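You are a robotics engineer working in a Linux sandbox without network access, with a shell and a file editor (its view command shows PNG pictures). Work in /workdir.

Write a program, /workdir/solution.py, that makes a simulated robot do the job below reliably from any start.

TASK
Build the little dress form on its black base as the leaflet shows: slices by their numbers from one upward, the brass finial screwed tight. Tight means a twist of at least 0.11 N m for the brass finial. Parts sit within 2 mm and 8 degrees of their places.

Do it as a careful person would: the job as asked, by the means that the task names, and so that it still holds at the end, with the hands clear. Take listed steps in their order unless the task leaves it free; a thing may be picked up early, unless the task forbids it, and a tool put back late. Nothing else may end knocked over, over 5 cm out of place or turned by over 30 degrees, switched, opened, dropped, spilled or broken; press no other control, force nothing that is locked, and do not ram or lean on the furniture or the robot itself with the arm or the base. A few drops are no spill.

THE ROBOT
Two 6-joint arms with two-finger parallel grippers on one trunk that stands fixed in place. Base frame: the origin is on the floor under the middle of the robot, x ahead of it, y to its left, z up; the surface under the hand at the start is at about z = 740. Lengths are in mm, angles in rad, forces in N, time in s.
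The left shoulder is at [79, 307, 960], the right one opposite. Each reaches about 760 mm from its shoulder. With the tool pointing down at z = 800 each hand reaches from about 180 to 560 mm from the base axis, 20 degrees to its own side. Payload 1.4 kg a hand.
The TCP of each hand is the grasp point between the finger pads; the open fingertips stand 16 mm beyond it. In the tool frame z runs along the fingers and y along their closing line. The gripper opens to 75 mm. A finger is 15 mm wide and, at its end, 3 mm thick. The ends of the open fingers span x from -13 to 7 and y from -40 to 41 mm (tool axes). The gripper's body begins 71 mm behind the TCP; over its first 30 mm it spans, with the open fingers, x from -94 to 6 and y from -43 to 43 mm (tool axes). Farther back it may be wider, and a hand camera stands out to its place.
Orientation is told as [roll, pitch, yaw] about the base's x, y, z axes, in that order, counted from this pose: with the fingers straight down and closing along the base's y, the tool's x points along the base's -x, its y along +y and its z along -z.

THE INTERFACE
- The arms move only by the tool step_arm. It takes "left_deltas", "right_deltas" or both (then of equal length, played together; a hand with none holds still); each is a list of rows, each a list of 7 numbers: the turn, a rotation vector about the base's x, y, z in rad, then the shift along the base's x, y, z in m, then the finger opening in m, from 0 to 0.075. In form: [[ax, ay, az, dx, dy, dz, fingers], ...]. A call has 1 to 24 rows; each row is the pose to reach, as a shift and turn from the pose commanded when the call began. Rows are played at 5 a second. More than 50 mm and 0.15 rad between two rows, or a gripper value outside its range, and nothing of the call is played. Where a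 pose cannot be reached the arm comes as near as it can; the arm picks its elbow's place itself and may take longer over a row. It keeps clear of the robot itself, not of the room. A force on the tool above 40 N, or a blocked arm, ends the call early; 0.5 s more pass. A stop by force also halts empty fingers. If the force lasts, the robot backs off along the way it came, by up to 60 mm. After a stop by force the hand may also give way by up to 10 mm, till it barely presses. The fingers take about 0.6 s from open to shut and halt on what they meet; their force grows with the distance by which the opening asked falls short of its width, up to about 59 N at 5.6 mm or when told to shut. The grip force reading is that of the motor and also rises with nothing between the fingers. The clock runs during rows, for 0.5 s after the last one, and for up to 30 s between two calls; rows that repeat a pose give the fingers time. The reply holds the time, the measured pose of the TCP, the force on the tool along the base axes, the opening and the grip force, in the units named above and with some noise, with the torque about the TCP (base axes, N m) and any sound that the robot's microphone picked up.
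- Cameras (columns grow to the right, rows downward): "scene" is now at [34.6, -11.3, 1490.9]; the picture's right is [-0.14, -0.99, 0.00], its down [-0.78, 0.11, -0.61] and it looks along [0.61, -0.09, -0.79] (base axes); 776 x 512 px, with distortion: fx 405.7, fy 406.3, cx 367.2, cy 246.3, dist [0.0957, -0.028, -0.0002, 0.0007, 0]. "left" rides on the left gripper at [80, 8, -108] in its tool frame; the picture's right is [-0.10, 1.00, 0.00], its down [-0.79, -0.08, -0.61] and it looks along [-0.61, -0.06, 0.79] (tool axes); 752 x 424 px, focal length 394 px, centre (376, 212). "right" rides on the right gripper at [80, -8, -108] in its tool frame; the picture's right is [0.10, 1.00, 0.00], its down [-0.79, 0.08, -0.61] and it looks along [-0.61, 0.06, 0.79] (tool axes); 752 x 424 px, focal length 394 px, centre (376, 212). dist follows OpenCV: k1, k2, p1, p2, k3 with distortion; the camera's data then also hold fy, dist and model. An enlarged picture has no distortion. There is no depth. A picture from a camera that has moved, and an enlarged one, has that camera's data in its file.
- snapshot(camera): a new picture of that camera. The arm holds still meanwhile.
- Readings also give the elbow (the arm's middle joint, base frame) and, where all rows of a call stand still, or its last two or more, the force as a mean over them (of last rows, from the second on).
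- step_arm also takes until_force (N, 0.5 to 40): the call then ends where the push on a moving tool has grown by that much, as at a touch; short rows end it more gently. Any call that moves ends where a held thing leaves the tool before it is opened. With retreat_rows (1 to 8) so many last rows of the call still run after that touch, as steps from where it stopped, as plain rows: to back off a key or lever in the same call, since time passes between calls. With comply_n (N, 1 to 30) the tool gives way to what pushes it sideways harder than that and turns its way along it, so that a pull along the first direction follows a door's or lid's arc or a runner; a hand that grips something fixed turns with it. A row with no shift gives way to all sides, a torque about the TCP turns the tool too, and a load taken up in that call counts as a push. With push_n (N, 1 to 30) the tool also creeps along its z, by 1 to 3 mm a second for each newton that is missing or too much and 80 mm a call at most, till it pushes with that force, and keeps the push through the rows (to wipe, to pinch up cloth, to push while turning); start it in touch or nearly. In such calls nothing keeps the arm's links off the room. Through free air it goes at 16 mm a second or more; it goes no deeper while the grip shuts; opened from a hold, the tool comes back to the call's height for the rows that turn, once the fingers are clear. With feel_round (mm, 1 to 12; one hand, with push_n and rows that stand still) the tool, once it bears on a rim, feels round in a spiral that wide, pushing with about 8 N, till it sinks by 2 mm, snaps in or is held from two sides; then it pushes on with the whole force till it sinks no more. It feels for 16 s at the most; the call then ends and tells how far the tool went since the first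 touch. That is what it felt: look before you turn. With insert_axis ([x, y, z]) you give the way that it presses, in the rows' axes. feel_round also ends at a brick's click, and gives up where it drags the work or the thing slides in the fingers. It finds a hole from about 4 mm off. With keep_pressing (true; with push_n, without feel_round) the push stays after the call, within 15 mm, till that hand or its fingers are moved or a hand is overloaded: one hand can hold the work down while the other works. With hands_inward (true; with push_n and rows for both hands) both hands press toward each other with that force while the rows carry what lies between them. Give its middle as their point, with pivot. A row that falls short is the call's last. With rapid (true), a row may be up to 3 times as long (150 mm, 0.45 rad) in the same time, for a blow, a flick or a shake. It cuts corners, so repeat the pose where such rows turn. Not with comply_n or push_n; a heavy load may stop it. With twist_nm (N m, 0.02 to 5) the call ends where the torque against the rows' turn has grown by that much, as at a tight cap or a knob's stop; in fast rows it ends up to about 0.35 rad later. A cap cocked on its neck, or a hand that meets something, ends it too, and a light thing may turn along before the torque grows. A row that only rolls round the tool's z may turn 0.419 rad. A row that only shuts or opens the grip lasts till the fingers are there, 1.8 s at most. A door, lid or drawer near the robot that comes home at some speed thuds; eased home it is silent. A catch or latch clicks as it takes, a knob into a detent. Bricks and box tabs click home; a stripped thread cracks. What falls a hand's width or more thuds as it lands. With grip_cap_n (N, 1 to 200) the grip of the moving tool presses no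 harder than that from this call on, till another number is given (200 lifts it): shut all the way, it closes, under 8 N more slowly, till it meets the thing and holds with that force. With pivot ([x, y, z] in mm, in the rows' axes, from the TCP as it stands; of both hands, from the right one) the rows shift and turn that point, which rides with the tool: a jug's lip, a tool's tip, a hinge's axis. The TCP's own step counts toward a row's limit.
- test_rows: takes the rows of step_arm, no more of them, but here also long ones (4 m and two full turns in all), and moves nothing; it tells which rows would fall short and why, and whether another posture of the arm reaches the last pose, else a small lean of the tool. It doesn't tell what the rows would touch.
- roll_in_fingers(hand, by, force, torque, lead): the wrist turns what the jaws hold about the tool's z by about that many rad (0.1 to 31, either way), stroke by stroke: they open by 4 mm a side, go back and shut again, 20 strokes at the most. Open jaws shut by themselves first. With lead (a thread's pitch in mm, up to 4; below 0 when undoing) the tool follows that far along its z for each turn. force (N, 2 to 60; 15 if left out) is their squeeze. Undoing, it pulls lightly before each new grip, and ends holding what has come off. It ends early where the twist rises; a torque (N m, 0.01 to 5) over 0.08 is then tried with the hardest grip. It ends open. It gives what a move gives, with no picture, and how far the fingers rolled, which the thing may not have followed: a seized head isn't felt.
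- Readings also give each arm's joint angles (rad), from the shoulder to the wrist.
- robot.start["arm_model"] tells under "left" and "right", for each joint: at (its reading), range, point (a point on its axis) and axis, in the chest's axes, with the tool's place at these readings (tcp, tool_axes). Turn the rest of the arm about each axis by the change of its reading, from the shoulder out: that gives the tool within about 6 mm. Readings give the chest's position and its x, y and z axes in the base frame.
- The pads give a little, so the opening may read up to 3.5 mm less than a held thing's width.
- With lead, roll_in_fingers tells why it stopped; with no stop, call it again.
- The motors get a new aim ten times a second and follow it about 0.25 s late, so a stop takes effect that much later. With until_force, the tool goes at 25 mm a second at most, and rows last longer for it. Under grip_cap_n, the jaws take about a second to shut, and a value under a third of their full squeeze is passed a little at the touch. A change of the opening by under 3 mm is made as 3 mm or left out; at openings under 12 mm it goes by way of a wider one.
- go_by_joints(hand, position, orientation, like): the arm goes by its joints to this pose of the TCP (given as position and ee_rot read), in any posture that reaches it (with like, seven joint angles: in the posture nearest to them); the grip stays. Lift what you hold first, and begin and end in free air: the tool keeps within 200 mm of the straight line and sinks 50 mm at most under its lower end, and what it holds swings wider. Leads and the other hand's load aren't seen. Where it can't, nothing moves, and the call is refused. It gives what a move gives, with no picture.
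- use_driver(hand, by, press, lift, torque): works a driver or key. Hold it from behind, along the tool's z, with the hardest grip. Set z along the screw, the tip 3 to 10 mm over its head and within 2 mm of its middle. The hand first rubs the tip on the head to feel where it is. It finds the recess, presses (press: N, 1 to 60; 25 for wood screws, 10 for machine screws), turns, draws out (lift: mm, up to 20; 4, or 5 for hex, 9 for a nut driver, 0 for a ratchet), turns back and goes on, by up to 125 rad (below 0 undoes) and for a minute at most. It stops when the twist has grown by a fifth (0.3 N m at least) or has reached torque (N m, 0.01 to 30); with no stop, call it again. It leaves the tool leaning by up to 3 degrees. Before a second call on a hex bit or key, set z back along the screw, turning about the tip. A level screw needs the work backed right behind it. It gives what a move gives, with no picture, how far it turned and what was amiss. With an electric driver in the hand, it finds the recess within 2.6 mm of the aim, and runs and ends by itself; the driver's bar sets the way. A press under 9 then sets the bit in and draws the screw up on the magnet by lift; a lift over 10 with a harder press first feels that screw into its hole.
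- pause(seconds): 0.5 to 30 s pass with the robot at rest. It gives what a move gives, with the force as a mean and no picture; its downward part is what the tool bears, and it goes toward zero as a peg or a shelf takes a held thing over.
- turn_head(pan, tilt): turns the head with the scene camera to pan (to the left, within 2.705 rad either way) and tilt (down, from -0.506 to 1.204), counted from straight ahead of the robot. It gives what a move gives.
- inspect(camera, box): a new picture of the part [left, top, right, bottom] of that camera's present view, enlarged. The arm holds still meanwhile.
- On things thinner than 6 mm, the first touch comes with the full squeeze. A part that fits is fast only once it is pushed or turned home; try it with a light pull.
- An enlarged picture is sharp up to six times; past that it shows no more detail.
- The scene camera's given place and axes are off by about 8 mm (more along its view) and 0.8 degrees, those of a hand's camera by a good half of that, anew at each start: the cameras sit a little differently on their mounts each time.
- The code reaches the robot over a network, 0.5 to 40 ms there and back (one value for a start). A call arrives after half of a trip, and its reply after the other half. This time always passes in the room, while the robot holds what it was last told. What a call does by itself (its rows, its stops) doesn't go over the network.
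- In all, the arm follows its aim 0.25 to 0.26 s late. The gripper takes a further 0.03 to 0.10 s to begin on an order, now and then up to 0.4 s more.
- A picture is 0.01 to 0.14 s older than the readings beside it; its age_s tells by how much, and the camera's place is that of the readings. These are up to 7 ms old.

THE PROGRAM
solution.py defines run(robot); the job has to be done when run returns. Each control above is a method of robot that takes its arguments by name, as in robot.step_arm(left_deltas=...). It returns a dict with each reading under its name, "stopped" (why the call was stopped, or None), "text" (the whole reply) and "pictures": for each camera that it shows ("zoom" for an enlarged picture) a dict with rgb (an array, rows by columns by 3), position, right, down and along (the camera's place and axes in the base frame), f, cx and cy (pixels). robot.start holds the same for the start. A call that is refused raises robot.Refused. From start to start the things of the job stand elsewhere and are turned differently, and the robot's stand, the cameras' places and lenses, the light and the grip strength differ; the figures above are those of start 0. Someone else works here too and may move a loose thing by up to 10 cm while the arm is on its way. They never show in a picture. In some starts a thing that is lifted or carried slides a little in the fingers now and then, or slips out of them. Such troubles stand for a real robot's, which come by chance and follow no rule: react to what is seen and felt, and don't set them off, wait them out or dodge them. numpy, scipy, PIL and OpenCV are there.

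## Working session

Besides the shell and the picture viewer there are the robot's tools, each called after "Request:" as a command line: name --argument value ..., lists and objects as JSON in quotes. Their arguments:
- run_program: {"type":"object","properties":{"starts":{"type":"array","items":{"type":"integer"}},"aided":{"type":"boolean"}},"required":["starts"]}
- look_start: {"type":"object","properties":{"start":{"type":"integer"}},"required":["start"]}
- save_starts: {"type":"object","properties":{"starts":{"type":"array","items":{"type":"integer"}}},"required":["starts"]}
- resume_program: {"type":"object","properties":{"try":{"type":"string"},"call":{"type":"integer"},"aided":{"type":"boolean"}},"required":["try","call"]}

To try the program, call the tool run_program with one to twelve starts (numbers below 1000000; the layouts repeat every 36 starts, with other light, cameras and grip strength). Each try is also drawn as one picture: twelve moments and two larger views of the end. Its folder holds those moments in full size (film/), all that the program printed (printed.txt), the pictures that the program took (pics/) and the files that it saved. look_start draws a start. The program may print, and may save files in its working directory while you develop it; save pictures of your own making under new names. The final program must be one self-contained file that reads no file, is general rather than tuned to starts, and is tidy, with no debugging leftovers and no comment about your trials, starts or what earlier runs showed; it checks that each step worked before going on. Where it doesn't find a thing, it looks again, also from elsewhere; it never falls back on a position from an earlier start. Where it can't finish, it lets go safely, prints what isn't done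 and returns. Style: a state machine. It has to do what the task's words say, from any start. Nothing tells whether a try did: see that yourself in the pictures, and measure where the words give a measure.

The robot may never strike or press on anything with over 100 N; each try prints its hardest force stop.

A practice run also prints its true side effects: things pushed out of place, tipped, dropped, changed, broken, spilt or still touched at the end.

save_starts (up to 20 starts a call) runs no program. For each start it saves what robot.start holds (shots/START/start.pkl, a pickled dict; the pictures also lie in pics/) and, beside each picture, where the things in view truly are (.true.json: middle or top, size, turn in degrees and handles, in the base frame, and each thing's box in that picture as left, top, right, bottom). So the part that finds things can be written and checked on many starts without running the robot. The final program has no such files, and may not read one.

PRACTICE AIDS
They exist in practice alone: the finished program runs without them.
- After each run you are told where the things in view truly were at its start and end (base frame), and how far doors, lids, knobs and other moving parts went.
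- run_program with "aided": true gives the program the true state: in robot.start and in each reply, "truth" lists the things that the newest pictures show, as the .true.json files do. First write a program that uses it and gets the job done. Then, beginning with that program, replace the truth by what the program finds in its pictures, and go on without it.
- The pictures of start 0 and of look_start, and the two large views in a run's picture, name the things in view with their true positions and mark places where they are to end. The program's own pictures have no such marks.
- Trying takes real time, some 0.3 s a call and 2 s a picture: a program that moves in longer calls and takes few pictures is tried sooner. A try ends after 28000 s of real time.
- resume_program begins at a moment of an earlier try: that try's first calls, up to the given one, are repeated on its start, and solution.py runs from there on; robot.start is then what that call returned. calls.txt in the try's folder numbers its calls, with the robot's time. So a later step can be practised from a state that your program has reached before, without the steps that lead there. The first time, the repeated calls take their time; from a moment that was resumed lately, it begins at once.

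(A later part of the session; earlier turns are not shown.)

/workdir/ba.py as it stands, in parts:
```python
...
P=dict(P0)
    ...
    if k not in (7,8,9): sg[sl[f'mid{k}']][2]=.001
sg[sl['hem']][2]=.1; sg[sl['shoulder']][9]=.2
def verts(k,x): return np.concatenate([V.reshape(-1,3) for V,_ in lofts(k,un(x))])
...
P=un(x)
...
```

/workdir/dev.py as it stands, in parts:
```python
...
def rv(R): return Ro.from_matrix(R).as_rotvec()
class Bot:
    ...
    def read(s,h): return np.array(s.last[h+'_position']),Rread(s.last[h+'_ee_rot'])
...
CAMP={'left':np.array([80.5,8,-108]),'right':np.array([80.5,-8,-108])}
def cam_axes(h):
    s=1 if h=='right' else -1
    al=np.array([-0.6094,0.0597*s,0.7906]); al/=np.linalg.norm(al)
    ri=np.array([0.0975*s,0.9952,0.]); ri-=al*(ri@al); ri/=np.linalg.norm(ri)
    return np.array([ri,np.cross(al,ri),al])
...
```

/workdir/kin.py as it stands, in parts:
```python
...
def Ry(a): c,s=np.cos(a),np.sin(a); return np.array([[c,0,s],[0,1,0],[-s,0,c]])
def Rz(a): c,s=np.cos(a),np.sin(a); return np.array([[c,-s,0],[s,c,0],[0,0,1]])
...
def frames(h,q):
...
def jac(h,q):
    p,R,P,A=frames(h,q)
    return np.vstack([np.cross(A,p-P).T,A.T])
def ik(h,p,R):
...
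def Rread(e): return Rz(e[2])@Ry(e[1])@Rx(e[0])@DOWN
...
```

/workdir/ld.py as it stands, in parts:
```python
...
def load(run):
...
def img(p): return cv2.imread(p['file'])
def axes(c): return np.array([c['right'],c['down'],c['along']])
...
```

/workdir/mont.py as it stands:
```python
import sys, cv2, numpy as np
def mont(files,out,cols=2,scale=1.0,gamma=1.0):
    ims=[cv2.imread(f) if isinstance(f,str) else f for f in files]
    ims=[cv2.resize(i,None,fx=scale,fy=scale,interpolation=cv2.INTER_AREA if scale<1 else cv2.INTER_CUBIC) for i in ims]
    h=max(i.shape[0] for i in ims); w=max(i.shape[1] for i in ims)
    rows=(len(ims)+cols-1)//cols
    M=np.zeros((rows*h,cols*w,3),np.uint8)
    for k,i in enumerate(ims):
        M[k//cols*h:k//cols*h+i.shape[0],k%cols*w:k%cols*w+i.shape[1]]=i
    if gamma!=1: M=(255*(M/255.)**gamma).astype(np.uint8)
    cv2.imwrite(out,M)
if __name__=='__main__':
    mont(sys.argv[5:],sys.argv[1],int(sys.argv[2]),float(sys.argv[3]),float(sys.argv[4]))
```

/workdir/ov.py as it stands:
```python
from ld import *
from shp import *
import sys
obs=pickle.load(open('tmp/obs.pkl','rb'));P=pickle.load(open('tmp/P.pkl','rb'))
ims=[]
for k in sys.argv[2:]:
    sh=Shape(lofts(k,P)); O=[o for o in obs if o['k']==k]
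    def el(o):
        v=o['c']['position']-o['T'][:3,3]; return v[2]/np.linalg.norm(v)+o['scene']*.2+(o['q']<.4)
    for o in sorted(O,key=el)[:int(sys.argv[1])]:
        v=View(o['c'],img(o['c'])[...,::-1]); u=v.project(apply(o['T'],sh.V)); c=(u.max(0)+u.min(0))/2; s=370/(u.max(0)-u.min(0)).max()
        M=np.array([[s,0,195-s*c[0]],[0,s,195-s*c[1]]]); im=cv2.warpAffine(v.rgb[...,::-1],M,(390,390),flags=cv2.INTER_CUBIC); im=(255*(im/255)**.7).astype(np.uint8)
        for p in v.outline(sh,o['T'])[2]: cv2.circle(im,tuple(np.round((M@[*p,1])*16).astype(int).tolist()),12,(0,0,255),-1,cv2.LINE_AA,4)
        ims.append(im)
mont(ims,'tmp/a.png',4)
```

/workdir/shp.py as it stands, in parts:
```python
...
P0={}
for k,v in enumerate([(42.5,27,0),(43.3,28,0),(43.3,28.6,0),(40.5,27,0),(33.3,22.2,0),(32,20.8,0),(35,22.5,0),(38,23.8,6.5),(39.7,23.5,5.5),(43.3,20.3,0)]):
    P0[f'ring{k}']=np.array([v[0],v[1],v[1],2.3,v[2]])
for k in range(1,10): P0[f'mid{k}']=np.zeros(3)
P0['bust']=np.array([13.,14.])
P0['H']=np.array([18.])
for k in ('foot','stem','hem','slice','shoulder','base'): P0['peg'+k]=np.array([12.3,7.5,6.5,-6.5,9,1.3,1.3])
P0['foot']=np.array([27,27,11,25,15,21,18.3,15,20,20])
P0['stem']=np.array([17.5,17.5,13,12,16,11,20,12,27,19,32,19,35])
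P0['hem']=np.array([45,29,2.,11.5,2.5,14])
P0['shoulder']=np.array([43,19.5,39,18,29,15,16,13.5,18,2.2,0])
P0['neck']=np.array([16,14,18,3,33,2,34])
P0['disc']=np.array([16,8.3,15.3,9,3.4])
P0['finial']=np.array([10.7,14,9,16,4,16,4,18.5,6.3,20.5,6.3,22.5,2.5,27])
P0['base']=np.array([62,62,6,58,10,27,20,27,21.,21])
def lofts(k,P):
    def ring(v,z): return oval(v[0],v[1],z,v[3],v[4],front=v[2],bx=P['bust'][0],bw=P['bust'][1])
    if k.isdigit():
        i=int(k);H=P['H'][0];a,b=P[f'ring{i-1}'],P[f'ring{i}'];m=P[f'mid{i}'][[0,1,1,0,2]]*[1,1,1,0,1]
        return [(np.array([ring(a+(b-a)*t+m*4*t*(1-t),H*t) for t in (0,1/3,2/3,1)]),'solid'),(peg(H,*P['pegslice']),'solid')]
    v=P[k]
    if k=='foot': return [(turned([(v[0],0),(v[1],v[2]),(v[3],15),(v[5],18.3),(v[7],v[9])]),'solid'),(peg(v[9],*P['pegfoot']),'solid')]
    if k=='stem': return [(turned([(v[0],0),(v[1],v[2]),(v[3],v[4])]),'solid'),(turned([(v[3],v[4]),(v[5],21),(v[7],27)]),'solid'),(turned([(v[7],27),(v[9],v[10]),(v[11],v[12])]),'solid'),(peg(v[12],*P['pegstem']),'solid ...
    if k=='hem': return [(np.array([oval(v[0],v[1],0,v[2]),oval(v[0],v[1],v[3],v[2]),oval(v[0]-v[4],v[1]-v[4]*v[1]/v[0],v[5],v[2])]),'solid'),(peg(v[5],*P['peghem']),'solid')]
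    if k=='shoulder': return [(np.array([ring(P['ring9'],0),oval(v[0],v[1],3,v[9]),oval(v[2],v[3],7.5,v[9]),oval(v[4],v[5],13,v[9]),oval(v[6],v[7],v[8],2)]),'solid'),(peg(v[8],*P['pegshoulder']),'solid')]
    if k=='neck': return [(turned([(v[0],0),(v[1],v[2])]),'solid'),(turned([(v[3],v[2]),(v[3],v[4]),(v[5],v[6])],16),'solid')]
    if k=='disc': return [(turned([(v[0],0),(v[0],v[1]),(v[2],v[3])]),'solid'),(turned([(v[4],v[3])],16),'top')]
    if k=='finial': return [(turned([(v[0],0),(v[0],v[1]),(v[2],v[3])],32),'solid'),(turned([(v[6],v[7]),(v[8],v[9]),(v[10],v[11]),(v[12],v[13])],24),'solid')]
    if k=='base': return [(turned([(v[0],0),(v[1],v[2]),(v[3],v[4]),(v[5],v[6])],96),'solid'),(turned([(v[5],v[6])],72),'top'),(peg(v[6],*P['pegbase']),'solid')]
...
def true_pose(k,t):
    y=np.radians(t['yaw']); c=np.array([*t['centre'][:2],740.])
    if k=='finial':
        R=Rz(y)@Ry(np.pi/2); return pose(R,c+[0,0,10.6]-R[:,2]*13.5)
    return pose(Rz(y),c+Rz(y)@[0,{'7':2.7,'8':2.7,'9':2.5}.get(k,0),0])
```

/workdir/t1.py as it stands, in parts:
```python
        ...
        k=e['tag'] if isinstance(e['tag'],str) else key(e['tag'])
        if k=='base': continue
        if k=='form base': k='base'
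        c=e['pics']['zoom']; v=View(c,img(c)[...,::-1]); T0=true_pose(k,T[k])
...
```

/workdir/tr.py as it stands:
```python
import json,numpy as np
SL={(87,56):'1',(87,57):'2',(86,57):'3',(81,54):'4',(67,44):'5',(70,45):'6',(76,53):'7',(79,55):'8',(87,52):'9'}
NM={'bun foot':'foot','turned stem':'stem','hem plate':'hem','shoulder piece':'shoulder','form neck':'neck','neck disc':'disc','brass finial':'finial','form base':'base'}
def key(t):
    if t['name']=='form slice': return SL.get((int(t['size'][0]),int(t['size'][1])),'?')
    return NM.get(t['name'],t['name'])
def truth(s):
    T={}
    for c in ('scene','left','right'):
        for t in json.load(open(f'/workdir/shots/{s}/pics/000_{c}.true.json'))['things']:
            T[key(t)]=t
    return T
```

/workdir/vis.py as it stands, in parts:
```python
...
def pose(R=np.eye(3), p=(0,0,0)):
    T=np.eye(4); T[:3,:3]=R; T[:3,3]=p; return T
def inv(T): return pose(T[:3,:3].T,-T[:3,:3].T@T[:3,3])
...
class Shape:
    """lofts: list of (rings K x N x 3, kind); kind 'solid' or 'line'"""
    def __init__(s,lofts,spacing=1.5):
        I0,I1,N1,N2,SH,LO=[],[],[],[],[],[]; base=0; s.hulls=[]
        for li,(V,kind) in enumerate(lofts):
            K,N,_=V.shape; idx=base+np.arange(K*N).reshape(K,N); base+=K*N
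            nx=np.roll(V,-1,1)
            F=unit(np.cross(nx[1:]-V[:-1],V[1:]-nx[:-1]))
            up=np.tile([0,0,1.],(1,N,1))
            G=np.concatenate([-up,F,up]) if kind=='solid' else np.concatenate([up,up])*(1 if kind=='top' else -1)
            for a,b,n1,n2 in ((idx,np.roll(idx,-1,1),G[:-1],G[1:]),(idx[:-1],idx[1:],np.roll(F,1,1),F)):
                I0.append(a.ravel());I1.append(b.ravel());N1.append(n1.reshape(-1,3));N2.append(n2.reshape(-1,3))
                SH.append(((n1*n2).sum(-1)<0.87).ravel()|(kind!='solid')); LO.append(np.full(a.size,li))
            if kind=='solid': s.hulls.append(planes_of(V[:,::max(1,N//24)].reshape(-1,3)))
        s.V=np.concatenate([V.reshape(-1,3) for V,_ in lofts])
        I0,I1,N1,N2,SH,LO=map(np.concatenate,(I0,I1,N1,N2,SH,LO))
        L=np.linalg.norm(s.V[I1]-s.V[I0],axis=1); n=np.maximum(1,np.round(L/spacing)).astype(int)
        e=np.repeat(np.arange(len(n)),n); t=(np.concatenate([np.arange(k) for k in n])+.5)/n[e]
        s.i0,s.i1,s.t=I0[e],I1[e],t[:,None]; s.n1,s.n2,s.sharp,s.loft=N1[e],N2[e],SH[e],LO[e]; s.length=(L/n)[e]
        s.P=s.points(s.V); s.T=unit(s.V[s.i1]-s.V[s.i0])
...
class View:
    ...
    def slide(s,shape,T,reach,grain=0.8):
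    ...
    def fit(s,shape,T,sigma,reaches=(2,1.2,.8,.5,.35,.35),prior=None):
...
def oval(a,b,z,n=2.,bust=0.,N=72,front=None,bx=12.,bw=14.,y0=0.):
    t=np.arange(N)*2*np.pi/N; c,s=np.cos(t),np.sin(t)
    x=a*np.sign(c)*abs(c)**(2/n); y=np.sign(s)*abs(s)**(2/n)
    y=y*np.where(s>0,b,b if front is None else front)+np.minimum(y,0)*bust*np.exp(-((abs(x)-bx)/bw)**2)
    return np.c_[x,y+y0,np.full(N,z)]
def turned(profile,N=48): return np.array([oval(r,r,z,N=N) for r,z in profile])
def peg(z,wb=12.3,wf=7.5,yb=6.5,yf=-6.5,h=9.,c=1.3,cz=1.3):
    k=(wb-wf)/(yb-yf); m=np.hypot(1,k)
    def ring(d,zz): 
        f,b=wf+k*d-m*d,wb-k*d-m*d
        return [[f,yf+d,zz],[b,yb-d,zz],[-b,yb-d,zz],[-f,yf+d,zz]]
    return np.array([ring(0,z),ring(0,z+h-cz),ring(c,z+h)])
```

View /workdir/tmp/a.png

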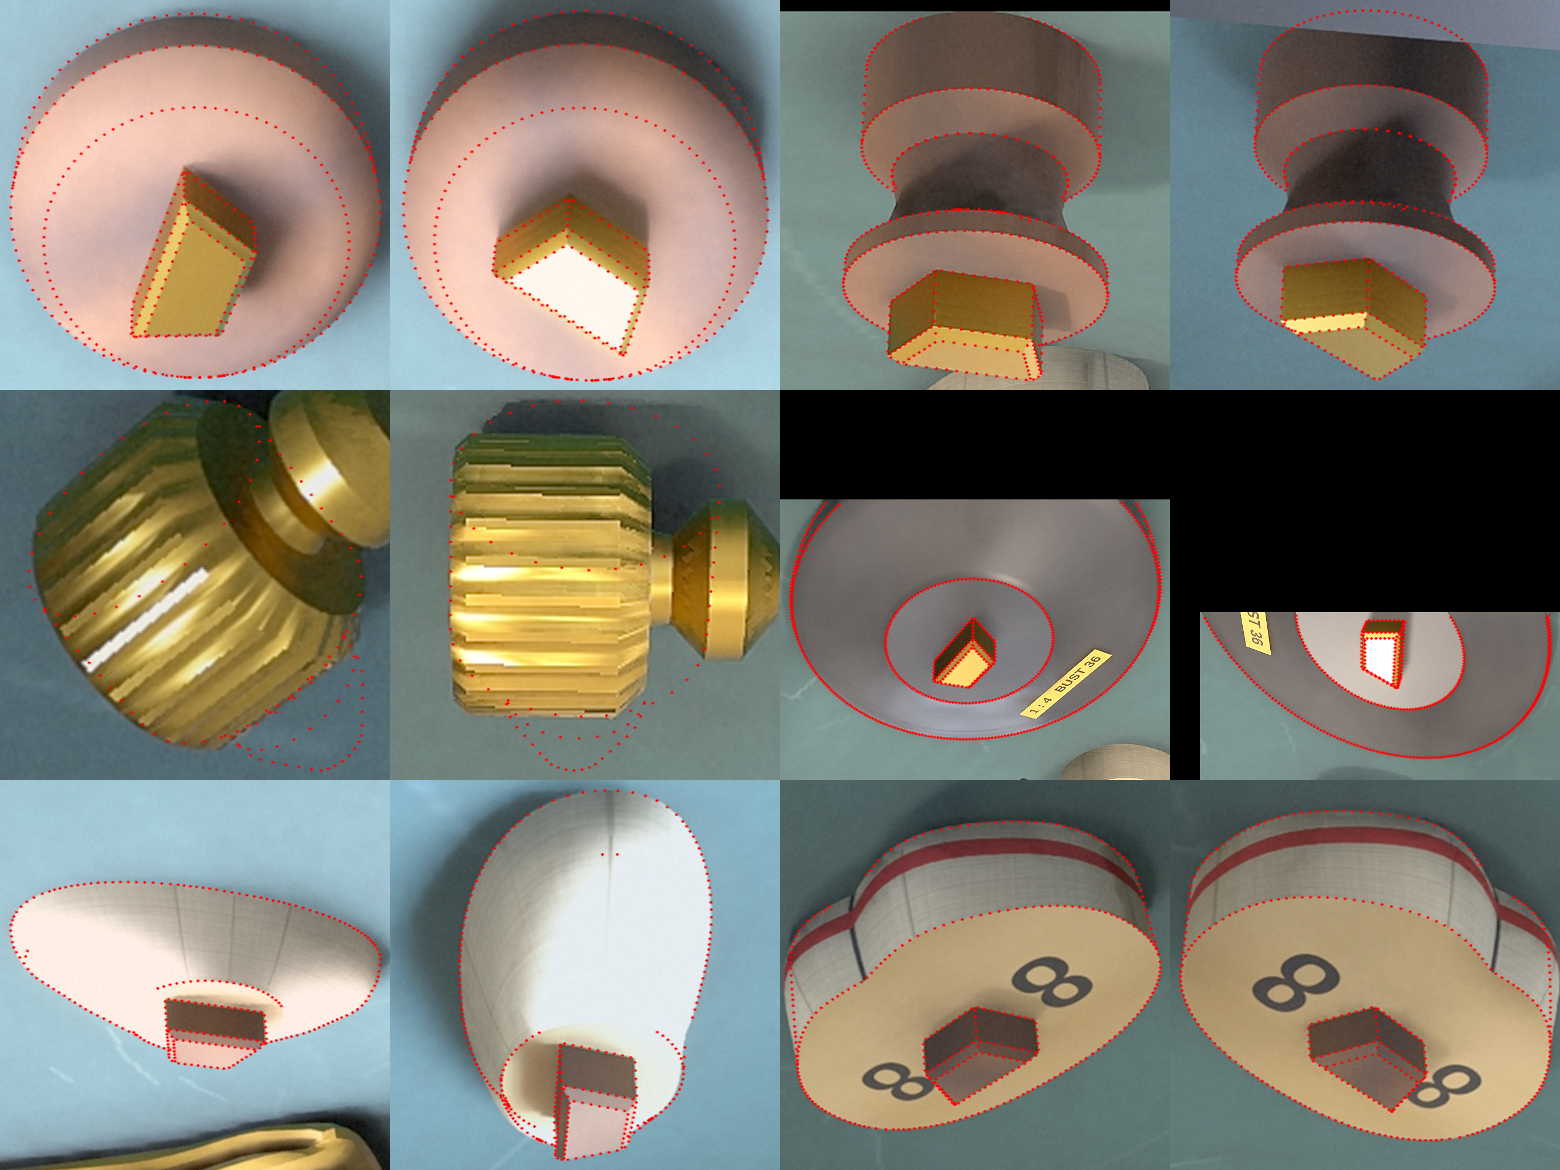

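```bash
cd /workdir; python3 - <<'EOF'
s=open('shp.py').read()
s=s.replace("""[(42.5,27,0),(43.3,28,0),(43.3,28.6,0),(40.5,27,0),(33.3,22.2,0),(32,20.8,0),(35,22.5,0),(38,23.8,6.5),(39.7,23.5,5.5),(43.3,20.3,0)]""","""[(43,27,.8,0),(43.5,28,1.35,0),(43.3,28.5,1.85,0),(40.5,27,1.2,0),(33.4,22,-.4,0),(31.8,20.7,-.8,0),(35,22.4,-.9,0),(38,24.3,-1.6,6),(39.8,24.5,-.5,3.5),(43.4,20.2,1.2,0)]""")
s=s.replace("np.array([v[0],v[1],v[1],2.3,v[2]])","np.array([v[0],v[1],v[2],2.3,v[3]])")
s=s.replace("front=v[2],bx","y0=v[2],bx").replace("[[0,1,1,0,2]]*[1,1,1,0,1]","[[0,1,3,0,2]]*[1,1,1,0,1]").replace("np.zeros(3)\n","np.zeros(4)\n")
s=s.replace("P0['bust']=np.array([13.,14.])","P0['bust']=np.array([15.,14.8])")
s=s.replace("for k in ('foot','stem','hem','slice','shoulder','base'): P0['peg'+k]=np.array([12.3,7.5,6.5,-6.5,9,1.3,1.3])","P0['peg']=np.array([11.5,7,1.3,1.55])")
for k,h in (('foot',10),('stem',10),('hem',9),('slice',9),('shoulder',9),('base',11)):
    s=s.replace(f"*P['peg{k}']",f"*P['peg'][:2],6,-6,{h},*P['peg'][2:]")
s=s.replace("P0['foot']=np.array([27,27,11,25,15,21,18.3,15,20,20])","P0['foot']=np.array([27,27,11,24.5,21.5,17.5,12,18.5])")
s=s.replace("(v[3],15),(v[5],18.3),(v[7],v[9])]),'solid'),(peg(v[9]","(v[3],14),(v[4],16.2),(v[5],17.7),(v[6],v[7])]),'solid'),(peg(v[7]")
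s=s.replace("P0['stem']=np.array([17.5,17.5,13,12,16,11,20,12,27,19,32,19,35])","P0['stem']=np.array([17.5,17.5,12,13,16,12.3,20,13,27,19,31,19,34])")
s=s.replace("[45,29,2.,11.5,2.5,14]","[45,29,2.,11.7,1.5,14]")
s=s.replace("[43,19.5,39,18,29,15,16,13.5,18,2.2,0]","[43,18.5,40,16.5,30,15,17.8,14.8,18,2.3,1,1,1,.5]")
s=s.replace("3,v[9]),oval(v[2],v[3],7.5,v[9]),oval(v[4],v[5],13,v[9]),oval(v[6],v[7],v[8],2)","3,v[9],y0=v[10]),oval(v[2],v[3],7.5,v[9],y0=v[11]),oval(v[4],v[5],13,v[9],y0=v[12]),oval(v[6],v[7],v[8],v[9],y0=v[13])")
s=s.replace("[16,8.3,15.3,9,3.4]","[16,8.3,15.5,8.8,3.4]")
s=s.replace("[10.7,14,9,16,4,16,4,18.5,6.3,20.5,6.3,22.5,2.5,27]","[10.7,13,8.8,15.3,9.7,1.2,3.4,17,6,20,6,22.6,2.5,26.5]")
s=s.replace("turned([(v[0],0),(v[0],v[1]),(v[2],v[3])],32)","turned([(v[4],0),(v[0],v[5]),(v[0],v[1]),(v[2],v[3])],32)")
s=s.replace("[62,62,6,58,10,27,20,27,21.,21]","[62,62,6,59,9,28,19]")
s=s.replace("R=Rz(y)@Ry(np.pi/2)","R=Rz(y+np.pi/2)@Ry(np.pi/2)")
open('shp.py','w').write(s)
s=open('vis.py').read()
s=s.replace("SH.append(((n1*n2).sum(-1)<0.87).ravel()","SH.append(((n1*n2).sum(-1)<0.85).ravel()")
open('vis.py','w').write(s)
s=open('t1.py').read()
s=s.replace("        if k=='base': continue\n","        if k=='base': T['base']=T.get('base',dict(centre=[500,0,0],yaw=-90))\n        if k=='base' and s!=7: continue\n")
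open('t1.py','w').write(s)
EOF
rm -f tmp/P.pkl; python3 t1.py >/dev/null; time python3 ba.py "[1.5,1.2,1,1,.8,.8,.6,.6,.5,.5,.4,.4,.4,.4]" | tail -33
```

```text
13 0.4 0.826 0.074
ring0 [43.1  26.52  0.39  2.32 -0.  ]
ring1 [43.63 28.    1.34  2.33 -0.  ]
ring2 [43.36 28.37  1.78  2.37 -0.  ]
ring3 [40.49 27.03  1.17  2.31 -0.  ]
ring4 [33.37 22.11 -0.3   2.29  0.  ]
ring5 [31.78 20.75 -0.65  2.27  0.  ]
ring6 [34.93 21.89 -0.32  2.32  1.18]
ring7 [37.95 23.54 -0.75  2.36  7.45]
ring8 [39.84 24.15 -0.09  2.29  4.29]
ring9 [43.36 20.69  0.8   2.23 -0.96]
mid1 [ 0.1  -0.6  -0.   -0.55]
mid2 [ 0.03  0.   -0.   -0.  ]
mid3 [-0.62  0.71 -0.    0.46]
mid4 [ 0.43  0.37 -0.    0.04]
mid5 [-0.09 -0.05  0.    0.03]
mid6 [-0.24  0.1  -0.    0.11]
mid7 [ 0.02 -0.08  0.01  0.13]
mid8 [ 0.11  0.47  1.25 -0.49]
mid9 [ 0.96  0.7  -0.87 -0.01]
bust [14.5  18.82]
H [17.93]
peg [11.51  7.01  1.27  1.58]
foot [26.85 27.04 11.01 24.5  21.5  17.5  12.   18.03]
stem [17.46 17.53 12.03 12.92 15.98 12.19 20.   12.14 27.   18.97 30.98 19.05 34.1 ]
hem [44.91 29.02  2.   11.67  1.5  13.77]
shoulder [43.06 18.89 41.53 17.32 31.56 15.69 16.97 14.57 18.    2.3   0.66  1.15  0.94  0.49]
neck [15.86 14.08 18.04  2.98 32.52  2.04 34.03]
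disc [15.99  8.22 15.97  8.27  3.35]
finial [10.82 13.07  8.68 15.5   9.85  1.02  3.27 17.39  6.28 20.24  6.19 23.21  2.76 26.12]
base [61.53 61.95  7.59 59.    9.   27.99 18.54]
{'foot': 0.84, 'stem': 0.82, 'hem': 0.78, '1': 0.84, '2': 0.74, '3': 0.76, '4': 0.86, '5': 0.88, '6': 0.86, '7': 0.86, '8': 0.84, '9': 0.86, 'shoulder': 0.8, 'neck': 0.91, 'disc': 0.82, 'finial': 0.79, 'base': 0.79}
[0.    0.    0.002 0.613 0.75  0.03 ]
real	1m13.491s
user	1m13.233s
sys	0m0.295s
```

```bash
cd /workdir; python3 - <<'EOF'
s=open('shp.py').read()
import re
s=re.sub(r"enumerate\(\[\(43,27.*\]\):","enumerate([(43.1,27.8,26.2,0),(43.5,29.4,26.7,0),(43.3,30.4,26.7,0),(40.45,28.2,25.9,0),(33.4,21.6,22.5,0),(31.8,19.9,21.5,0),(34.9,21.5,23.4,0),(37.9,22.7,27,4.9),(39.8,24,25.6,3.15),(43.4,21.4,18.95,0)]):",s)
s=s.replace("y0=v[2],bx","front=v[2],bx")
s=s.replace("y0=v[10]","front=v[10]").replace("y0=v[11]","front=v[11]").replace("y0=v[12]","front=v[12]").replace("y0=v[13]","front=v[13]")
s=s.replace("[43,18.5,40,16.5,30,15,17.8,14.8,18,2.3,1,1,1,.5]","[43,19.6,41.5,18.4,31.5,16.6,17,15,18,2.3,18.2,16.2,14.8,14.1]")
s=s.replace("[16,8.3,15.5,8.8,3.4]","[16,8.3,15.9,8.4,3.4]")
s=s.replace("    if k=='disc': return [(turned([(v[0],0),(v[0],v[1]),(v[2],v[3])]),'solid'),(turned([(v[4],v[3])],16),'top')]","    if k=='disc': return [(turned([(v[0],0),(v[0],v[1])]),'solid'),(turned([(v[4],v[1])],16),'top')]")
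s=s.replace("[10.7,13,8.8,15.3,9.7,1.2,3.4,17,6,20,6,22.6,2.5,26.5]","[10.8,13,8.7,15.5,9.85,1.,3.3,17.4,6.25,20.2,6.2,23.2,2.76,26.1]")
open('shp.py','w').write(s)
EOF
rm -f tmp/P.pkl; python3 t1.py >/dev/null; python3 ba.py "[1,.8,.8,.6,.6,.5,.5,.4,.4,.4,.4]" | tail -33
cat > kerr.py <<'EOF'
from ld import *
from shp import *
obs=pickle.load(open('tmp/obs.pkl','rb'));CC=pickle.load(open('tmp/CC.pkl','rb'))
D=[]
for o in obs:
    if o['scene'] or o['q']<.7 or o['k'] in('finial','neck','disc'): continue
    sc=[p for p in obs if p['scene'] and p['grp']==o['grp'] and p['k']==o['k']]
    if not sc: continue
    p=sc[0]; cc=CC[o['grp']]; eye=p['c']['position']; Ri=rot(cc[:3]).T
    Tw=pose(Ri@p['T'][:3,:3],eye+Ri@(p['T'][:3,3]-cc[3:]-eye))
    h=o['cam']; Tc=pose(axes(o['c']).T,o['c']['position']); M=pose(cam_axes(h).T,CAMP[h])
    Tr=pose(Rread(o['last'][h+'_ee_rot']),o['last'][h+'_position'])
    Tt=Tw@inv(o['T'])@Tr
    q=ik(h,Tr[:3,3],Tr[:3,:3]); qt=ik(h,Tt[:3,3],Tt[:3,:3])
    D.append((o['grp'][1],h,Tr,Tt,Tw))
    print(o['grp'][1],h[0],o['k'][:2].ljust(2),'q',q.round(2),'dp',(Tt[:3,3]-Tr[:3,3]).round(1),'dr',np.degrees(rv(Tt[:3,:3]@Tr[:3,:3].T)).round(1),'dq',None if qt is None else ((qt-q)*1000).round(0))
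pickle.dump(D,open('tmp/D.pkl','wb'))
EOF
python3 kerr.py | sed 's/  */ /g' | head -42
```

```text
10 0.4 0.86 0.106
ring0 [43.05 27.9  26.12  2.3  -0.  ]
ring1 [43.54 29.45 26.61  2.29 -0.  ]
ring2 [43.28 30.46 26.61  2.3   0.  ]
ring3 [40.45 28.32 25.8   2.29 -0.  ]
ring4 [33.38 21.71 22.42  2.3   0.  ]
ring5 [31.82 19.96 21.43  2.3  -0.  ]
ring6 [34.93 21.57 23.3   2.29  0.13]
ring7 [37.92 22.79 27.16  2.32  4.65]
ring8 [39.83 24.08 25.58  2.28  3.04]
ring9 [43.39 21.48 18.82  2.28  0.11]
mid1 [ 0.1  -0.   -0.   -0.01]
mid2 [-0.03 -0.05  0.   -0.02]
mid3 [ 0.1  -0.1   0.    0.28]
mid4 [0.52 0.51 0.   0.34]
mid5 [-0.75  0.03  0.   -0.04]
mid6 [-0.25 -0.02 -0.   -0.01]
mid7 [-0.03  0.12 -0.07 -0.22]
mid8 [-0.05 -0.09  0.23  0.14]
mid9 [ 0.77  0.71 -0.63  0.41]
bust [14.71 14.21]
H [17.96]
peg [11.51  7.02  1.27  1.58]
foot [26.86 27.05 11.03 24.5  21.5  17.5  12.   18.06]
stem [17.45 17.53 12.04 12.92 15.99 12.2  20.   12.14 27.   18.97 30.99 19.05 34.11]
hem [44.9  29.01  2.   11.66  1.5  13.76]
shoulder [43.06 20.47 41.59 18.9  31.33 16.93 16.94 15.1  18.02  2.28 17.79 15.86 14.72 14.08]
neck [15.86 14.07 18.03  2.98 32.54  2.04 34.02]
disc [15.98  8.26 15.9   8.4   3.34]
finial [10.89 13.14  8.73 15.6   9.91  1.04  3.29 17.49  6.31 20.36  6.23 23.35  2.78 26.28]
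base [61.52 61.95  7.59 59.    9.   27.99 18.55]
{'foot': 0.84, 'stem': 0.82, 'hem': 0.78, '1': 0.89, '2': 0.9, '3': 0.84, '4': 0.88, '5': 0.89, '6': 0.89, '7': 0.87, '8': 0.83, '9': 0.87, 'shoulder': 0.81, 'neck': 0.9, 'disc': 0.81, 'finial': 0.79, 'base': 0.79}
[0.001 0.001 0.004 0.716 0.797 0.505]
1 r 3 q [-0.19 0.38 1.75 1.18 1.47 0.63] dp [1.7 4.6 3.9] dr [-0.5 -1.7 -1.5] dq [ 11. -35. 23. -23. -2. 39.]
1 r 3 q [-0.09 0.38 1.93 0.86 1.55 0.45] dp [-0.7 5.2 4.1] dr [ 0. -1.8 -2. ] dq [ 9. -41. 34. -25. -4. 44.]
1 r 7 q [0.13 0.47 1.71 0.62 1.8 0.57] dp [-3.2 5.9 3.1] dr [ 0.8 -1.8 -1.5] dq [ 14. -35. 44. -32. 5. 42.]
1 r 7 q [0.1 0.64 1.53 0.65 1.8 0.65] dp [-2.1 7.7 3.1] dr [ 0.7 -1.9 -1.3] dq [ 16. -33. 48. -39. 5. 41.]
1 r 3 q [0.01 0.11 2.19 0.72 1.67 0.64] dp [-1. 5.9 3.6] dr [ 0.3 -1.8 -1.9] dq [ 17. -38. 26. -14. 1. 51.]
1 r st q [ 0.58 -0.31 2.76 0.11 1.87 0.44] dp [-7.2 3.8 1.4] dr [ 1.3 -1.4 -1.5] dq [ 44. -45. 30. 2. 34. 65.]
1 r 5 q [0.6 0.27 2.24 0.05 1.95 0.5 ] dp [-6.4 2.7 0.8] dr [ 1.2 -1.3 -1.2] dq [ 20. -24. 40. -33. 18. 39.]
1 r 5 q [ 0.41 0.31 1.97 0.39 1.56 -0.04] dp [-8.5 1.7 1.9] dr [ 1.1 -1.2 -1.5] dq [ 12. -46. 62. -44. 9. 38.]
1 r 1 q [ 0.03 0.23 2.16 0.38 1.56 -0.01] dp [-6.4 4. 3.1] dr [ 1.1 -1.5 -1.4] dq [ 5. -48. 52. -32. -6. 35.]
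1 r 9 q [ 0.66 0.49 1.62 0.99 1.54 -0.53] dp [-7.3 -2.1 1.6] dr [ 1. -1.1 -1.8] dq [ 4. -50. 65. -42. 0. 36.]
1 r st q [ 0.58 0.4 1.81 1.04 1.68 -0.84] dp [-5.9 -1.9 2.4] dr [ 1.3 -1.5 -2.1] dq [ -2. -48. 50. -33. -7. 35.]
1 r st q [ 0.76 0.35 1.98 0.96 1.85 -1.18] dp [-4.6 -6.2 3.1] dr [ 1.1 -1.2 -2.5] dq [ -9. -40. 36. -15. -4. 35.]
1 r 9 q [ 0.47 0.32 1.95 0.79 1.29 -1.11] dp [-6.1 -6.7 1.7] dr [ 0.5 -0.3 -1.4] dq [-13. -41. 48. -19. -4. 12.]
1 r 1 q [-0. 0.43 1.63 1. 1.44 -1.13] dp [-5.7 -3.7 3.5] dr [ 1.3 -1.3 -2. ] dq [-21. -43. 46. -27. -21. 16.]
1 r 1 q [ 0.11 0.67 1.46 1. 1.57 -0.73] dp [-5.3 -1.6 3.4] dr [ 1. -1.6 -2. ] dq [-11. -49. 62. -42. -15. 24.]
1 r 2 q [0.87 0.56 1.59 0.72 1.64 0.3 ] dp [-9.5 1.3 -1.1] dr [ 0.6 -0.9 -1.4] dq [ 22. -32. 57. -40. 18. 44.]
1 r 2 q [ 0.88 0.94 0.93 1.23 1.58 -0.3 ] dp [-7. -2.5 -0.9] dr [ 0.7 -1.3 -1.9] dq [ 9. -64. 118. -77. 12. 42.]
1 r 2 q [ 1.02 0.99 0.85 1.35 1.7 -1.01] dp [-2.9 -6.5 -1.2] dr [ 1.1 -0.8 -2.1] dq [ -4. -60. 114. -73. -0. 34.]
1 r 5 q [ 0.74 0.83 1.21 1.2 1.94 -1.43] dp [-5.1 -7.6 1.1] dr [ 1.5 -1.6 -1.8] dq [ -7. -59. 96. -66. -4. 27.]
1 r 7 q [-0.3 1.02 0.91 1.33 1.15 1.3 ] dp [6.1 1.1 5.5] dr [-0.4 -0.4 -1.3] dq [ 6. -2. -21. 1. 1. 32.]
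1 r he q [0.04 1.18 0.65 1.24 1.11 1.75] dp [4.9 1.4 7. ] dr [-0.6 0.2 -1.3] dq [ 6. 25. -81. 48. 13. 31.]
1 r 9 q [0.8 0.53 1.71 1.01 1.96 1.74] dp [ 0.1 7.2 -1.2] dr [-0.1 -1.5 -1.6] dq [ 22. 14. -16. 6. 15. 56.]
1 l 6 q [-0.2 0.82 1.34 1.36 1.14 0.77] dp [-0.5 2.2 4.2] dr [-1.3 -3. -1.3] dq [-10. -27. 27. -26. -19. -48.]
1 l 8 q [0.26 1.03 0.81 1.34 1.53 0.79] dp [-4.5 -1.8 5. ] dr [-1.7 -0.9 -1.7] dq [ -0. -55. 85. -51. -23. -30.]
1 l 2 q [0.79 0.59 1.6 0.98 1.83 1.52] dp [-7.7 -5. 2.5] dr [-1.6 0.8 -1.5] dq [ 11. -20. 21. -16. -28. -17.]
1 l 2 q [1.08 0.59 1.66 0.98 2.21 1.74] dp [-9.2 -5.4 -1. ] dr [-1.2 1.4 -0.7] dq [ 15. -9. 10. -9. -32. -0.]
1 l 4 q [-0.15 0.79 1.09 1.2 1.51 1.89] dp [-0.9 0.1 8.4] dr [-1.4 -1.9 -1.8] dq [-12. -31. 29. -24. -32. -41.]
1 l fo q [-0.15 0.53 1.71 0.96 1.72 1.74] dp [ 0.4 -3.8 5.1] dr [-2. -1.4 -1. ] dq [ -7. -23. 17. -17. -37. -27.]
1 l sh q [-0.19 0.29 2.1 0.51 2.13 1.11] dp [-2.4 -6.1 3.4] dr [-1.7 -0.4 -1.4] dq [ 0. -29. 17. 2. -35. -19.]
1 l fo q [-0.15 0.48 1.76 0.73 1.65 0.44] dp [-4.1 1.6 5.2] dr [-0.6 -1.2 -1.4] dq [-11. -36. 33. -17. -20. -34.]
1 l 2 q [ 0.73 0.58 1.47 1.01 1.57 -0.23] dp [-1.8 1.3 2.9] dr [-0.9 -1.1 -1.6] dq [ 3. -36. 43. -31. -1. -25.]
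1 l 6 q [ 0.28 0.31 1.85 0.93 1.53 -0.71] dp [-0.7 2.1 4.2] dr [-0.7 -1.4 -1.6] dq [ -6. -36. 28. -17. -7. -33.]
1 l 8 q [ 0.23 0.6 1.56 0.79 1.24 -0.99] dp [-0.9 3.3 6. ] dr [-0.5 -2.3 -1.8] dq [ -8. -43. 49. -33. -7. -41.]
1 l sh q [-0.27 0.56 1.65 0.93 1.8 -1.56] dp [1. 3. 4.3] dr [-1. -1.9 -1.7] dq [-17. -36. 31. -33. -26. -48.]
1 l sh q [-0.36 0.5 1.71 0.92 1.7 -1.84] dp [1.7 3.8 5.7] dr [-0.7 -1.9 -1.8] dq [-19. -30. 17. -20. -24. -50.]
1 l fo q [ 0.03 0.5 1.8 0.87 1.66 -1.69] dp [2.1 2.1 4.5] dr [-1.1 -1.9 -1.7] dq [-15. -36. 31. -33. -19. -45.]
1 l 4 q [ 0.15 0.77 1.22 1.07 1.75 -1.79] dp [1.1 2.2 5.8] dr [-1.4 -1.5 -1.5] dq [-14. -42. 48. -42. -24. -39.]
1 l 4 q [ 0.41 0.94 1.31 0.94 2.27 -1.49] dp [-1.6 -0.5 3.3] dr [-1.4 0. -1.3] dq [ -2. -42. 52. -41. -22. -34.]
1 l 8 q [ 0.44 0.96 0.89 1.31 1.63 -1. ] dp [0.9 1.6 4.3] dr [-0.5 -1.4 -1.9] dq [ -1. -47. 67. -48. 3. -34.]
1 l 6 q [-0.25 0.56 1.81 1.01 1.1 1.13] dp [-1.2 1. 6.5] dr [-1.3 -2.9 -1.6] dq [-12. -25. 18. -13. -24. -52.]
7 r 3 q [-0.85 0.09 2.3 0.98 1.24 0.98] dp [ 3.1 -13.2 11.8] dr [-0.4 -2.7 -2.1] dq [-52. -18. -33. 24. -28. -24.]
7 r 1 q [-0.42 0.17 2.03 0.84 1.7 0.84] dp [ 2.6 1.3 12.1] dr [ 1.2 -4. -1.6] dq [-20. -59. 20. -15. -46. 14.]
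```

```bash
cd /workdir; cat > kfit.py <<'EOF'
from ld import *
from shp import *
from scipy.optimize import least_squares
D=pickle.load(open('tmp/D.pkl','rb'))
def grav(h,q):
    p,R,P,A=frames(h,q)
    C=[((P[1]+P[2])/2,1.3,1),((P[2]+P[3])/2,1.0,2),((P[3]+P[4])/2,.45,3),(P[4]+R[:,2]*20,.4,4),(P[4]+R[:,2]*75,.7,5)]
    t=np.zeros(6)
    for c,m,l in C:
        for j in range(l+1): t[j]+=np.cross(c-P[j],[0,0,-9.81*m/1000])@A[j]
    return t
for s in (1,7):
  for h in ('right','left'):
    E=[d for d in D if d[0]==s and d[1]==h]
    Q=[ik(h,d[2][:3,3],d[2][:3,:3]) for d in E]; G=[grav(h,q) for q in Q]
    for name,mask in (('off',np.r_[np.ones(6),np.zeros(6),np.zeros(6),np.zeros(12)]),('off+mount',np.r_[np.ones(6),np.zeros(6),np.ones(6),np.zeros(12)]),('+flex',np.r_[np.ones(18),np.zeros(12)]),('+gain',np.r_[np.ones(24),np.zeros(6)]),('+base',np.r_[np.ones(18),np.zeros(6),np.ones(6)])):
        sg=np.r_[[.04]*6,[.003,.005,.005,.02,.02,.02],[.008]*3,[3]*3,[.02]*6,[.01]*3,[3]*3]*mask
        def res(x,pr=True):
            o=[];x=x*sg
            for d,q,g in zip(E,Q,G):
                T=pose(*fk(h,q+x[:6]+x[6:12]*g+x[18:24]*(q-[0,.5,1.6,.8,1.57,0]))[::-1])@pose(rot(x[12:15]),x[15:18])
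                c=np.array([60,-300*(1 if h=='right' else -1),960]);T=pose(rot(x[24:27]),c+x[27:30]-rot(x[24:27])@c)@T
                Tp=T@inv(d[3])@d[4]
                o.append(np.r_[rv(Tp[:3,:3]@d[4][:3,:3].T)/.004,(Tp[:3,3]-d[4][:3,3])/1.])
            return np.array(o)
        r=least_squares(lambda x:np.r_[res(x).ravel(),x],np.zeros(30),loss='soft_l1')
        e=res(r.x)*np.r_[[.004*57.3]*3,1,1,1]; x=r.x*sg
        print(s,h,len(E),name,'rms',np.sqrt((e**2).mean(0)).round(2), *([(x[:15]*1000).round(0),x[15:18].round(1)] if name=='+flex' else []))
EOF
python3 kfit.py| sed 's/  */ /g'
cat > rep.py <<'EOF'
from ld import *
from shp import *
from tr import truth
P=pickle.load(open('tmp/P.pkl','rb'))
for s in (1,7):
    L=load(f'runs/005_start{s}');TT=truth(s)
    for e in L:
        if e['name']=='snapshot' and e['tag'][:1] in ('5','8') and e['tag']:
            h=e['args']['camera'];c=e['pics'][h];k=e['tag'][0];v=View(c,img(c)[...,::-1]);sh=Shape(lofts(k,P))
            T=true_pose(k,TT[k]);T,q=v.fit(sh,v.slide(sh,T,30)[1],[.06]*3+[10]*3)
            if q<.6: continue
            if 'rep' not in e['tag']: T0=T; continue
            print(s,h,e['tag'],round(q,2),(T[:3,3]-T0[:3,3]).round(1),np.degrees(rv(T[:3,:3]@T0[:3,:3].T)).round(2))
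EOF
python3 rep.py | head -30
```

```text
1 right 22 off rms [0.59 0.35 0.27 2.43 3.68 3.02]
1 right 22 off+mount rms [0.42 0.3 0.28 1.37 1.4 2.11]
1 right 22 +flex rms [0.42 0.3 0.28 1.29 1.11 1.63] [ -4. -34. 41. -27. -3. 27. -0. 2. -3. 9. -8. 0. 1. -9. 0.] [ 4.4 4.2 -3. ]
1 right 22 +gain rms [0.41 0.25 0.23 1.22 0.92 1.72]
1 right 22 +base rms [0.13 0.16 0.25 0.71 0.8 0.39]
1 left 18 off rms [0.59 0.39 0.28 3.36 3.96 1.78]
1 left 18 off+mount rms [0.41 0.23 0.2 2.06 1.37 0.96]
1 left 18 +flex rms [0.33 0.26 0.19 1.51 1.4 0.91] [ -8. -36. 30. -40. -22. -35. 0. 1. 1. 8. 23. 0. -7. 7. 1.] [ 3.2 -0.3 -4.8]
1 left 18 +gain rms [0.33 0.25 0.22 0.91 1.18 0.83]
1 left 18 +base rms [0.23 0.16 0.2 0.83 1.11 0.59]
7 right 20 off rms [0.84 1.11 0.39 7.65 8.6 8.32]
7 right 20 off+mount rms [0.83 1.05 0.34 3.64 5.3 2.31]
7 right 20 +flex rms [0.71 0.8 0.34 2. 5.57 2.08] [ -1. -54. 54. -92. -19. 30. 0. 2. 5. -2. 2. 0. -7. 11. 0.] [ 0.8 4.9 -18.7]
7 right 20 +gain rms [0.74 0.81 0.44 2.14 4.53 1.84]
7 right 20 +base rms [0.64 0.87 0.34 2.6 5.52 1.02]
7 left 18 off rms [0.42 0.26 0.25 6.53 6.91 3.14]
7 left 18 off+mount rms [0.34 0.25 0.24 3.14 3.1 0.99]
7 left 18 +flex rms [0.35 0.2 0.26 2.18 3.59 0.77] [ 10. 27. -27. 43. 38. 15. -0. -1. -2. 15. -11. 0. -3. 2. 0.] [-4.9 -3.6 9.1]
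7 left 18 +gain rms [0.35 0.23 0.39 1.24 2.51 0.83]
7 left 18 +base rms [0.14 0.1 0.23 0.79 0.69 0.49]
1 right 5rep 0.83 [ 1.1 -2.1  0.1] [-0.01  0.03  0.03]
1 right 5rep 0.82 [ 0.5 -0.2  0.4] [-0.02 -0.02 -0.01]
1 right 5rep 0.85 [-0.   0.2  0.3] [ 0.11 -0.02  0.03]
1 right 5rep 0.86 [ 0.1  1.7 -0.2] [-0.05 -0.25  0.12]
1 right 5rep 0.84 [ 0.6 -1.9  0.4] [-0.56 -0.94 -0.5 ]
1 right 5rep 0.79 [-0.7 -0.5  0.3] [ 0.03 -0.83  0.07]
1 left 8rep 0.73 [ 0.1 -1.5  0.3] [-0.63 -0.   -0.13]
1 left 8rep 0.7 [-0.7 -2.9  0.2] [-0.17  0.02 -0.3 ]
1 left 8rep 0.72 [ 0.1 -0.2  0.7] [ 0.07  0.01 -0.02]
1 left 8rep 0.71 [-1.  -2.3  0.7] [ 0.15  0.05 -0.11]
1 left 8rep 0.68 [1.2 2.2 0.4] [ 0.33 -0.02 -0.05]
1 left 8rep 0.68 [0.3 1.4 0.5] [ 0.22 -0.13 -0.03]
7 right 5rep 0.86 [ 0.2 -0.6 -0.1] [ 0.13 -0.04  0.03]
7 right 5rep 0.87 [-0.2  0.4 -0.2] [-0.02  0.    0.09]
7 right 8rep 0.99 [-0.2  1.2 -1.2] [-0.07 -0.26 -0.31]
7 right 8rep 0.99 [-2.3  0.5  1.2] [-0.06  0.32  0.34]
7 right 8rep 0.75 [-0.7 -1.7  1.1] [ 0.14 -0.11  0.14]
7 left 8rep 0.71 [ 0.9  0.9 -1. ] [-0.03 -0.33  0.81]
7 left 8rep 0.68 [ 0.5 -0.7 -0.4] [ 0.06 -0.51  0.79]
7 left 8rep 0.62 [ 1.8 -0.3 -1. ] [-0.03 -0.52  0.74]
7 left 8rep 0.75 [-1.3 -1.1  0.7] [ 0.21  0.18 -0.43]
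7 left 8rep 0.79 [0.4 1.  0.6] [ 0.14 -0.08  0.57]
7 left 8rep 0.75 [-0.8 -0.8  0.4] [ 0.24 -0.06  0.34]
```

```bash
cd /workdir
python3 - <<'EOF'
from ld import *
L=load('runs/005_start7')
n=0
for e in L:
    if e['name']=='step_arm':
        ex=[l for l in e['r']['text'].split('\n') if not l.startswith(('left_','right_','chest','head','clock','right joints','left joints'))]
        if ex and n<5: print(e['n'],ex,e['r']['stopped'],[k for k in e['r'] if 'short' in k]); n+=1
X=[];Y=[];G=[]
for run in ('003_start0','004_start0','004_start1','005_start1'):
  X=[];Y=[]
  for e in load('runs/'+run):
    if e['name'] not in('step_arm','pause'): continue
    for h in ('right',):
        r=e['r'];q=ik(h,np.array(r[h+'_position']),Rread(r[h+'_ee_rot']));qc=ik(h,*e['cmd'][h])
        J=jac(h,q);J[:3]/=1000
        X.append(qc-q);Y.append(J.T@np.r_[r.get(h+'_mean force',r[h+'_wrist_force']),r[h+'_torque']])
  X=np.array(X);Y=np.array(Y)
  print(run)
  for j in range(6):
    a=np.polyfit(X[:,j],Y[:,j],1);print('  ',j,a.round(2),np.std(Y[:,j]-np.polyval(a,X[:,j])).round(3),end='')
  print()
EOF
```

```text
58 ["right hand out of reach, approached as far as the arm can: row 3 (row 3: the arm would meet the robot's body; short by 37.0 mm and 0.035 rad)"] None []
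85 ['right hand out of reach, approached as far as the arm can: row 4 (row 4: joint 4 at its end (1 is at the shoulder); short by 31.0 mm and 0.087 rad)'] None []
103 ['right hand out of reach, approached as far as the arm can: row 11 (row 11: joint 4 at its end (1 is at the shoulder); short by 10.0 mm and 0.017 rad)'] None []
152 ['right hand out of reach, approached as far as the arm can: row 1 (row 1: joint 6 at its end (1 is at the shoulder); short by 32.0 mm and 0.122 rad)'] None []
156 ['right hand out of reach, approached as far as the arm can: row 7 (row 7: joint 4 at its end (1 is at the shoulder); short by 9.0 mm and 0.052 rad)'] None []
003_start0
   0 [-39.82  -0.04] 0.257   1 [16.46  0.29] 0.718   2 [-116.24   -0.28] 0.753   3 [26.03 -0.27] 1.477   4 [-3.61 -0.09] 0.154   5 [-5.32  0.03] 0.057
004_start0
   0 [-18.58   0.03] 0.137   1 [29.53  0.25] 0.311   2 [-132.75   -0.69] 0.577   3 [21.48 -0.85] 1.34   4 [-3.26 -0.04] 0.086   5 [-4.68 -0.  ] 0.038
004_start1
   0 [-5.79 -0.  ] 0.16   1 [21.67  0.29] 0.224   2 [-107.62   -0.04] 0.837   3 [21.12 -0.85] 1.186   4 [-1.79 -0.01] 0.084   5 [-4.81 -0.02] 0.046
005_start1
   0 [-45.18   0.1 ] 0.529   1 [21.65  0.41] 0.401   2 [-77.16   0.01] 1.049   3 [ 2.01 -0.22] 1.464   4 [-3.19 -0.01] 0.096   5 [-8.63 -0.03] 0.206
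```

```bash
cd /workdir; python3 - <<'EOF'
from ld import *
for run in ('003_start0','004_start0','004_start1','005_start1'):
  for mode in ('full','pos'):
    A=[];Y=[]
    for e in load('runs/'+run):
        if e['name'] not in('step_arm','pause'): continue
        h='right'
        r=e['r'];q=ik(h,np.array(r[h+'_position']),Rread(r[h+'_ee_rot']));qc=ik(h,*e['cmd'][h])
        J=jac(h,q);J[:3]/=1000
        M=np.linalg.inv(J.T) if mode=='full' else np.r_[np.linalg.pinv(J[:3].T),np.linalg.pinv(J[3:].T)]
        A.append(M*(qc-q));Y.append(np.r_[r.get(h+'_mean force',r[h+'_wrist_force']),r[h+'_torque']])
    A=np.array(A);Y=np.array(Y)
    for sl in (slice(0,3),slice(3,6)):
        k=np.linalg.lstsq(A[:,sl].reshape(-1,6),Y[:,sl].ravel(),rcond=None)[0]
        print(run,mode,k.round(1),(A[:,sl]@k-Y[:,sl]).std(0).round(2),Y[:,sl].std(0).round(2))
EOF
```

```text
003_start0 full [-40.9 -38.8 -39.1  -0.8  30.3  -3.6] [0.95 0.62 0.71] [6.61 0.92 1.8 ]
003_start0 full [12.1  0.2 -0.4 -3.3 -3.7 -2.1] [0.03 0.03 0.04] [0.03 0.08 0.04]
003_start0 pos [ -62.8  -28.9 -202.9   -7.4    5.6   48.1] [2.64 0.67 0.79] [6.61 0.92 1.8 ]
003_start0 pos [  8.3   0.2   0.2 -15.1  -5.4  -5. ] [0.03 0.02 0.03] [0.03 0.08 0.04]
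004_start0 full [-29.1 -54.2 -35.9  -0.3  -9.6  -0.7] [1.06 0.73 0.78] [5.27 2.61 2.09]
004_start0 full [ 1.6  0.1  1.1 -4.6 -2.1 -6.3] [0.03 0.04 0.03] [0.05 0.12 0.07]
004_start0 pos [ -35.4  -33.1 -222.6  -21.5   19.1   87.3] [1.4  0.96 1.5 ] [5.27 2.61 2.09]
004_start0 pos [  0.7  -3.8  -5.2 -16.2  -5.1 -10.3] [0.02 0.03 0.03] [0.05 0.12 0.07]
004_start1 full [ -9.5 -42.2 -22.8  -9.6  -0.1 -11.5] [1.74 0.57 0.83] [4.79 2.38 1.63]
004_start1 full [ 4.4 -0.6  3.1 -5.  -2.3 -6.8] [0.03 0.04 0.03] [0.06 0.12 0.07]
004_start1 pos [ -11.5  -33.3 -168.6   -4.1   33.7  117.6] [2.24 0.51 1.52] [4.79 2.38 1.63]
004_start1 pos [ -4.5  -3.8  -8.1 -17.3  -5.6 -10.7] [0.03 0.03 0.02] [0.06 0.12 0.07]
005_start1 full [-10.  -44.1  -5.4   1.6 -19.4  -5.7] [2.29 1.28 1.08] [5.39 3.27 0.92]
005_start1 full [-0.2  0.4  1.  -2.7 -4.5 -3.7] [0.04 0.05 0.05] [0.1  0.09 0.07]
005_start1 pos [ -34.4  -31.4 -120.7   -8.6   -7.  -151.7] [2.95 2.16 1.29] [5.39 3.27 0.92]
005_start1 pos [ -5.8  -0.6  -5.  -15.7  -5.6  -9.3] [0.03 0.03 0.04] [0.1  0.09 0.07]
```

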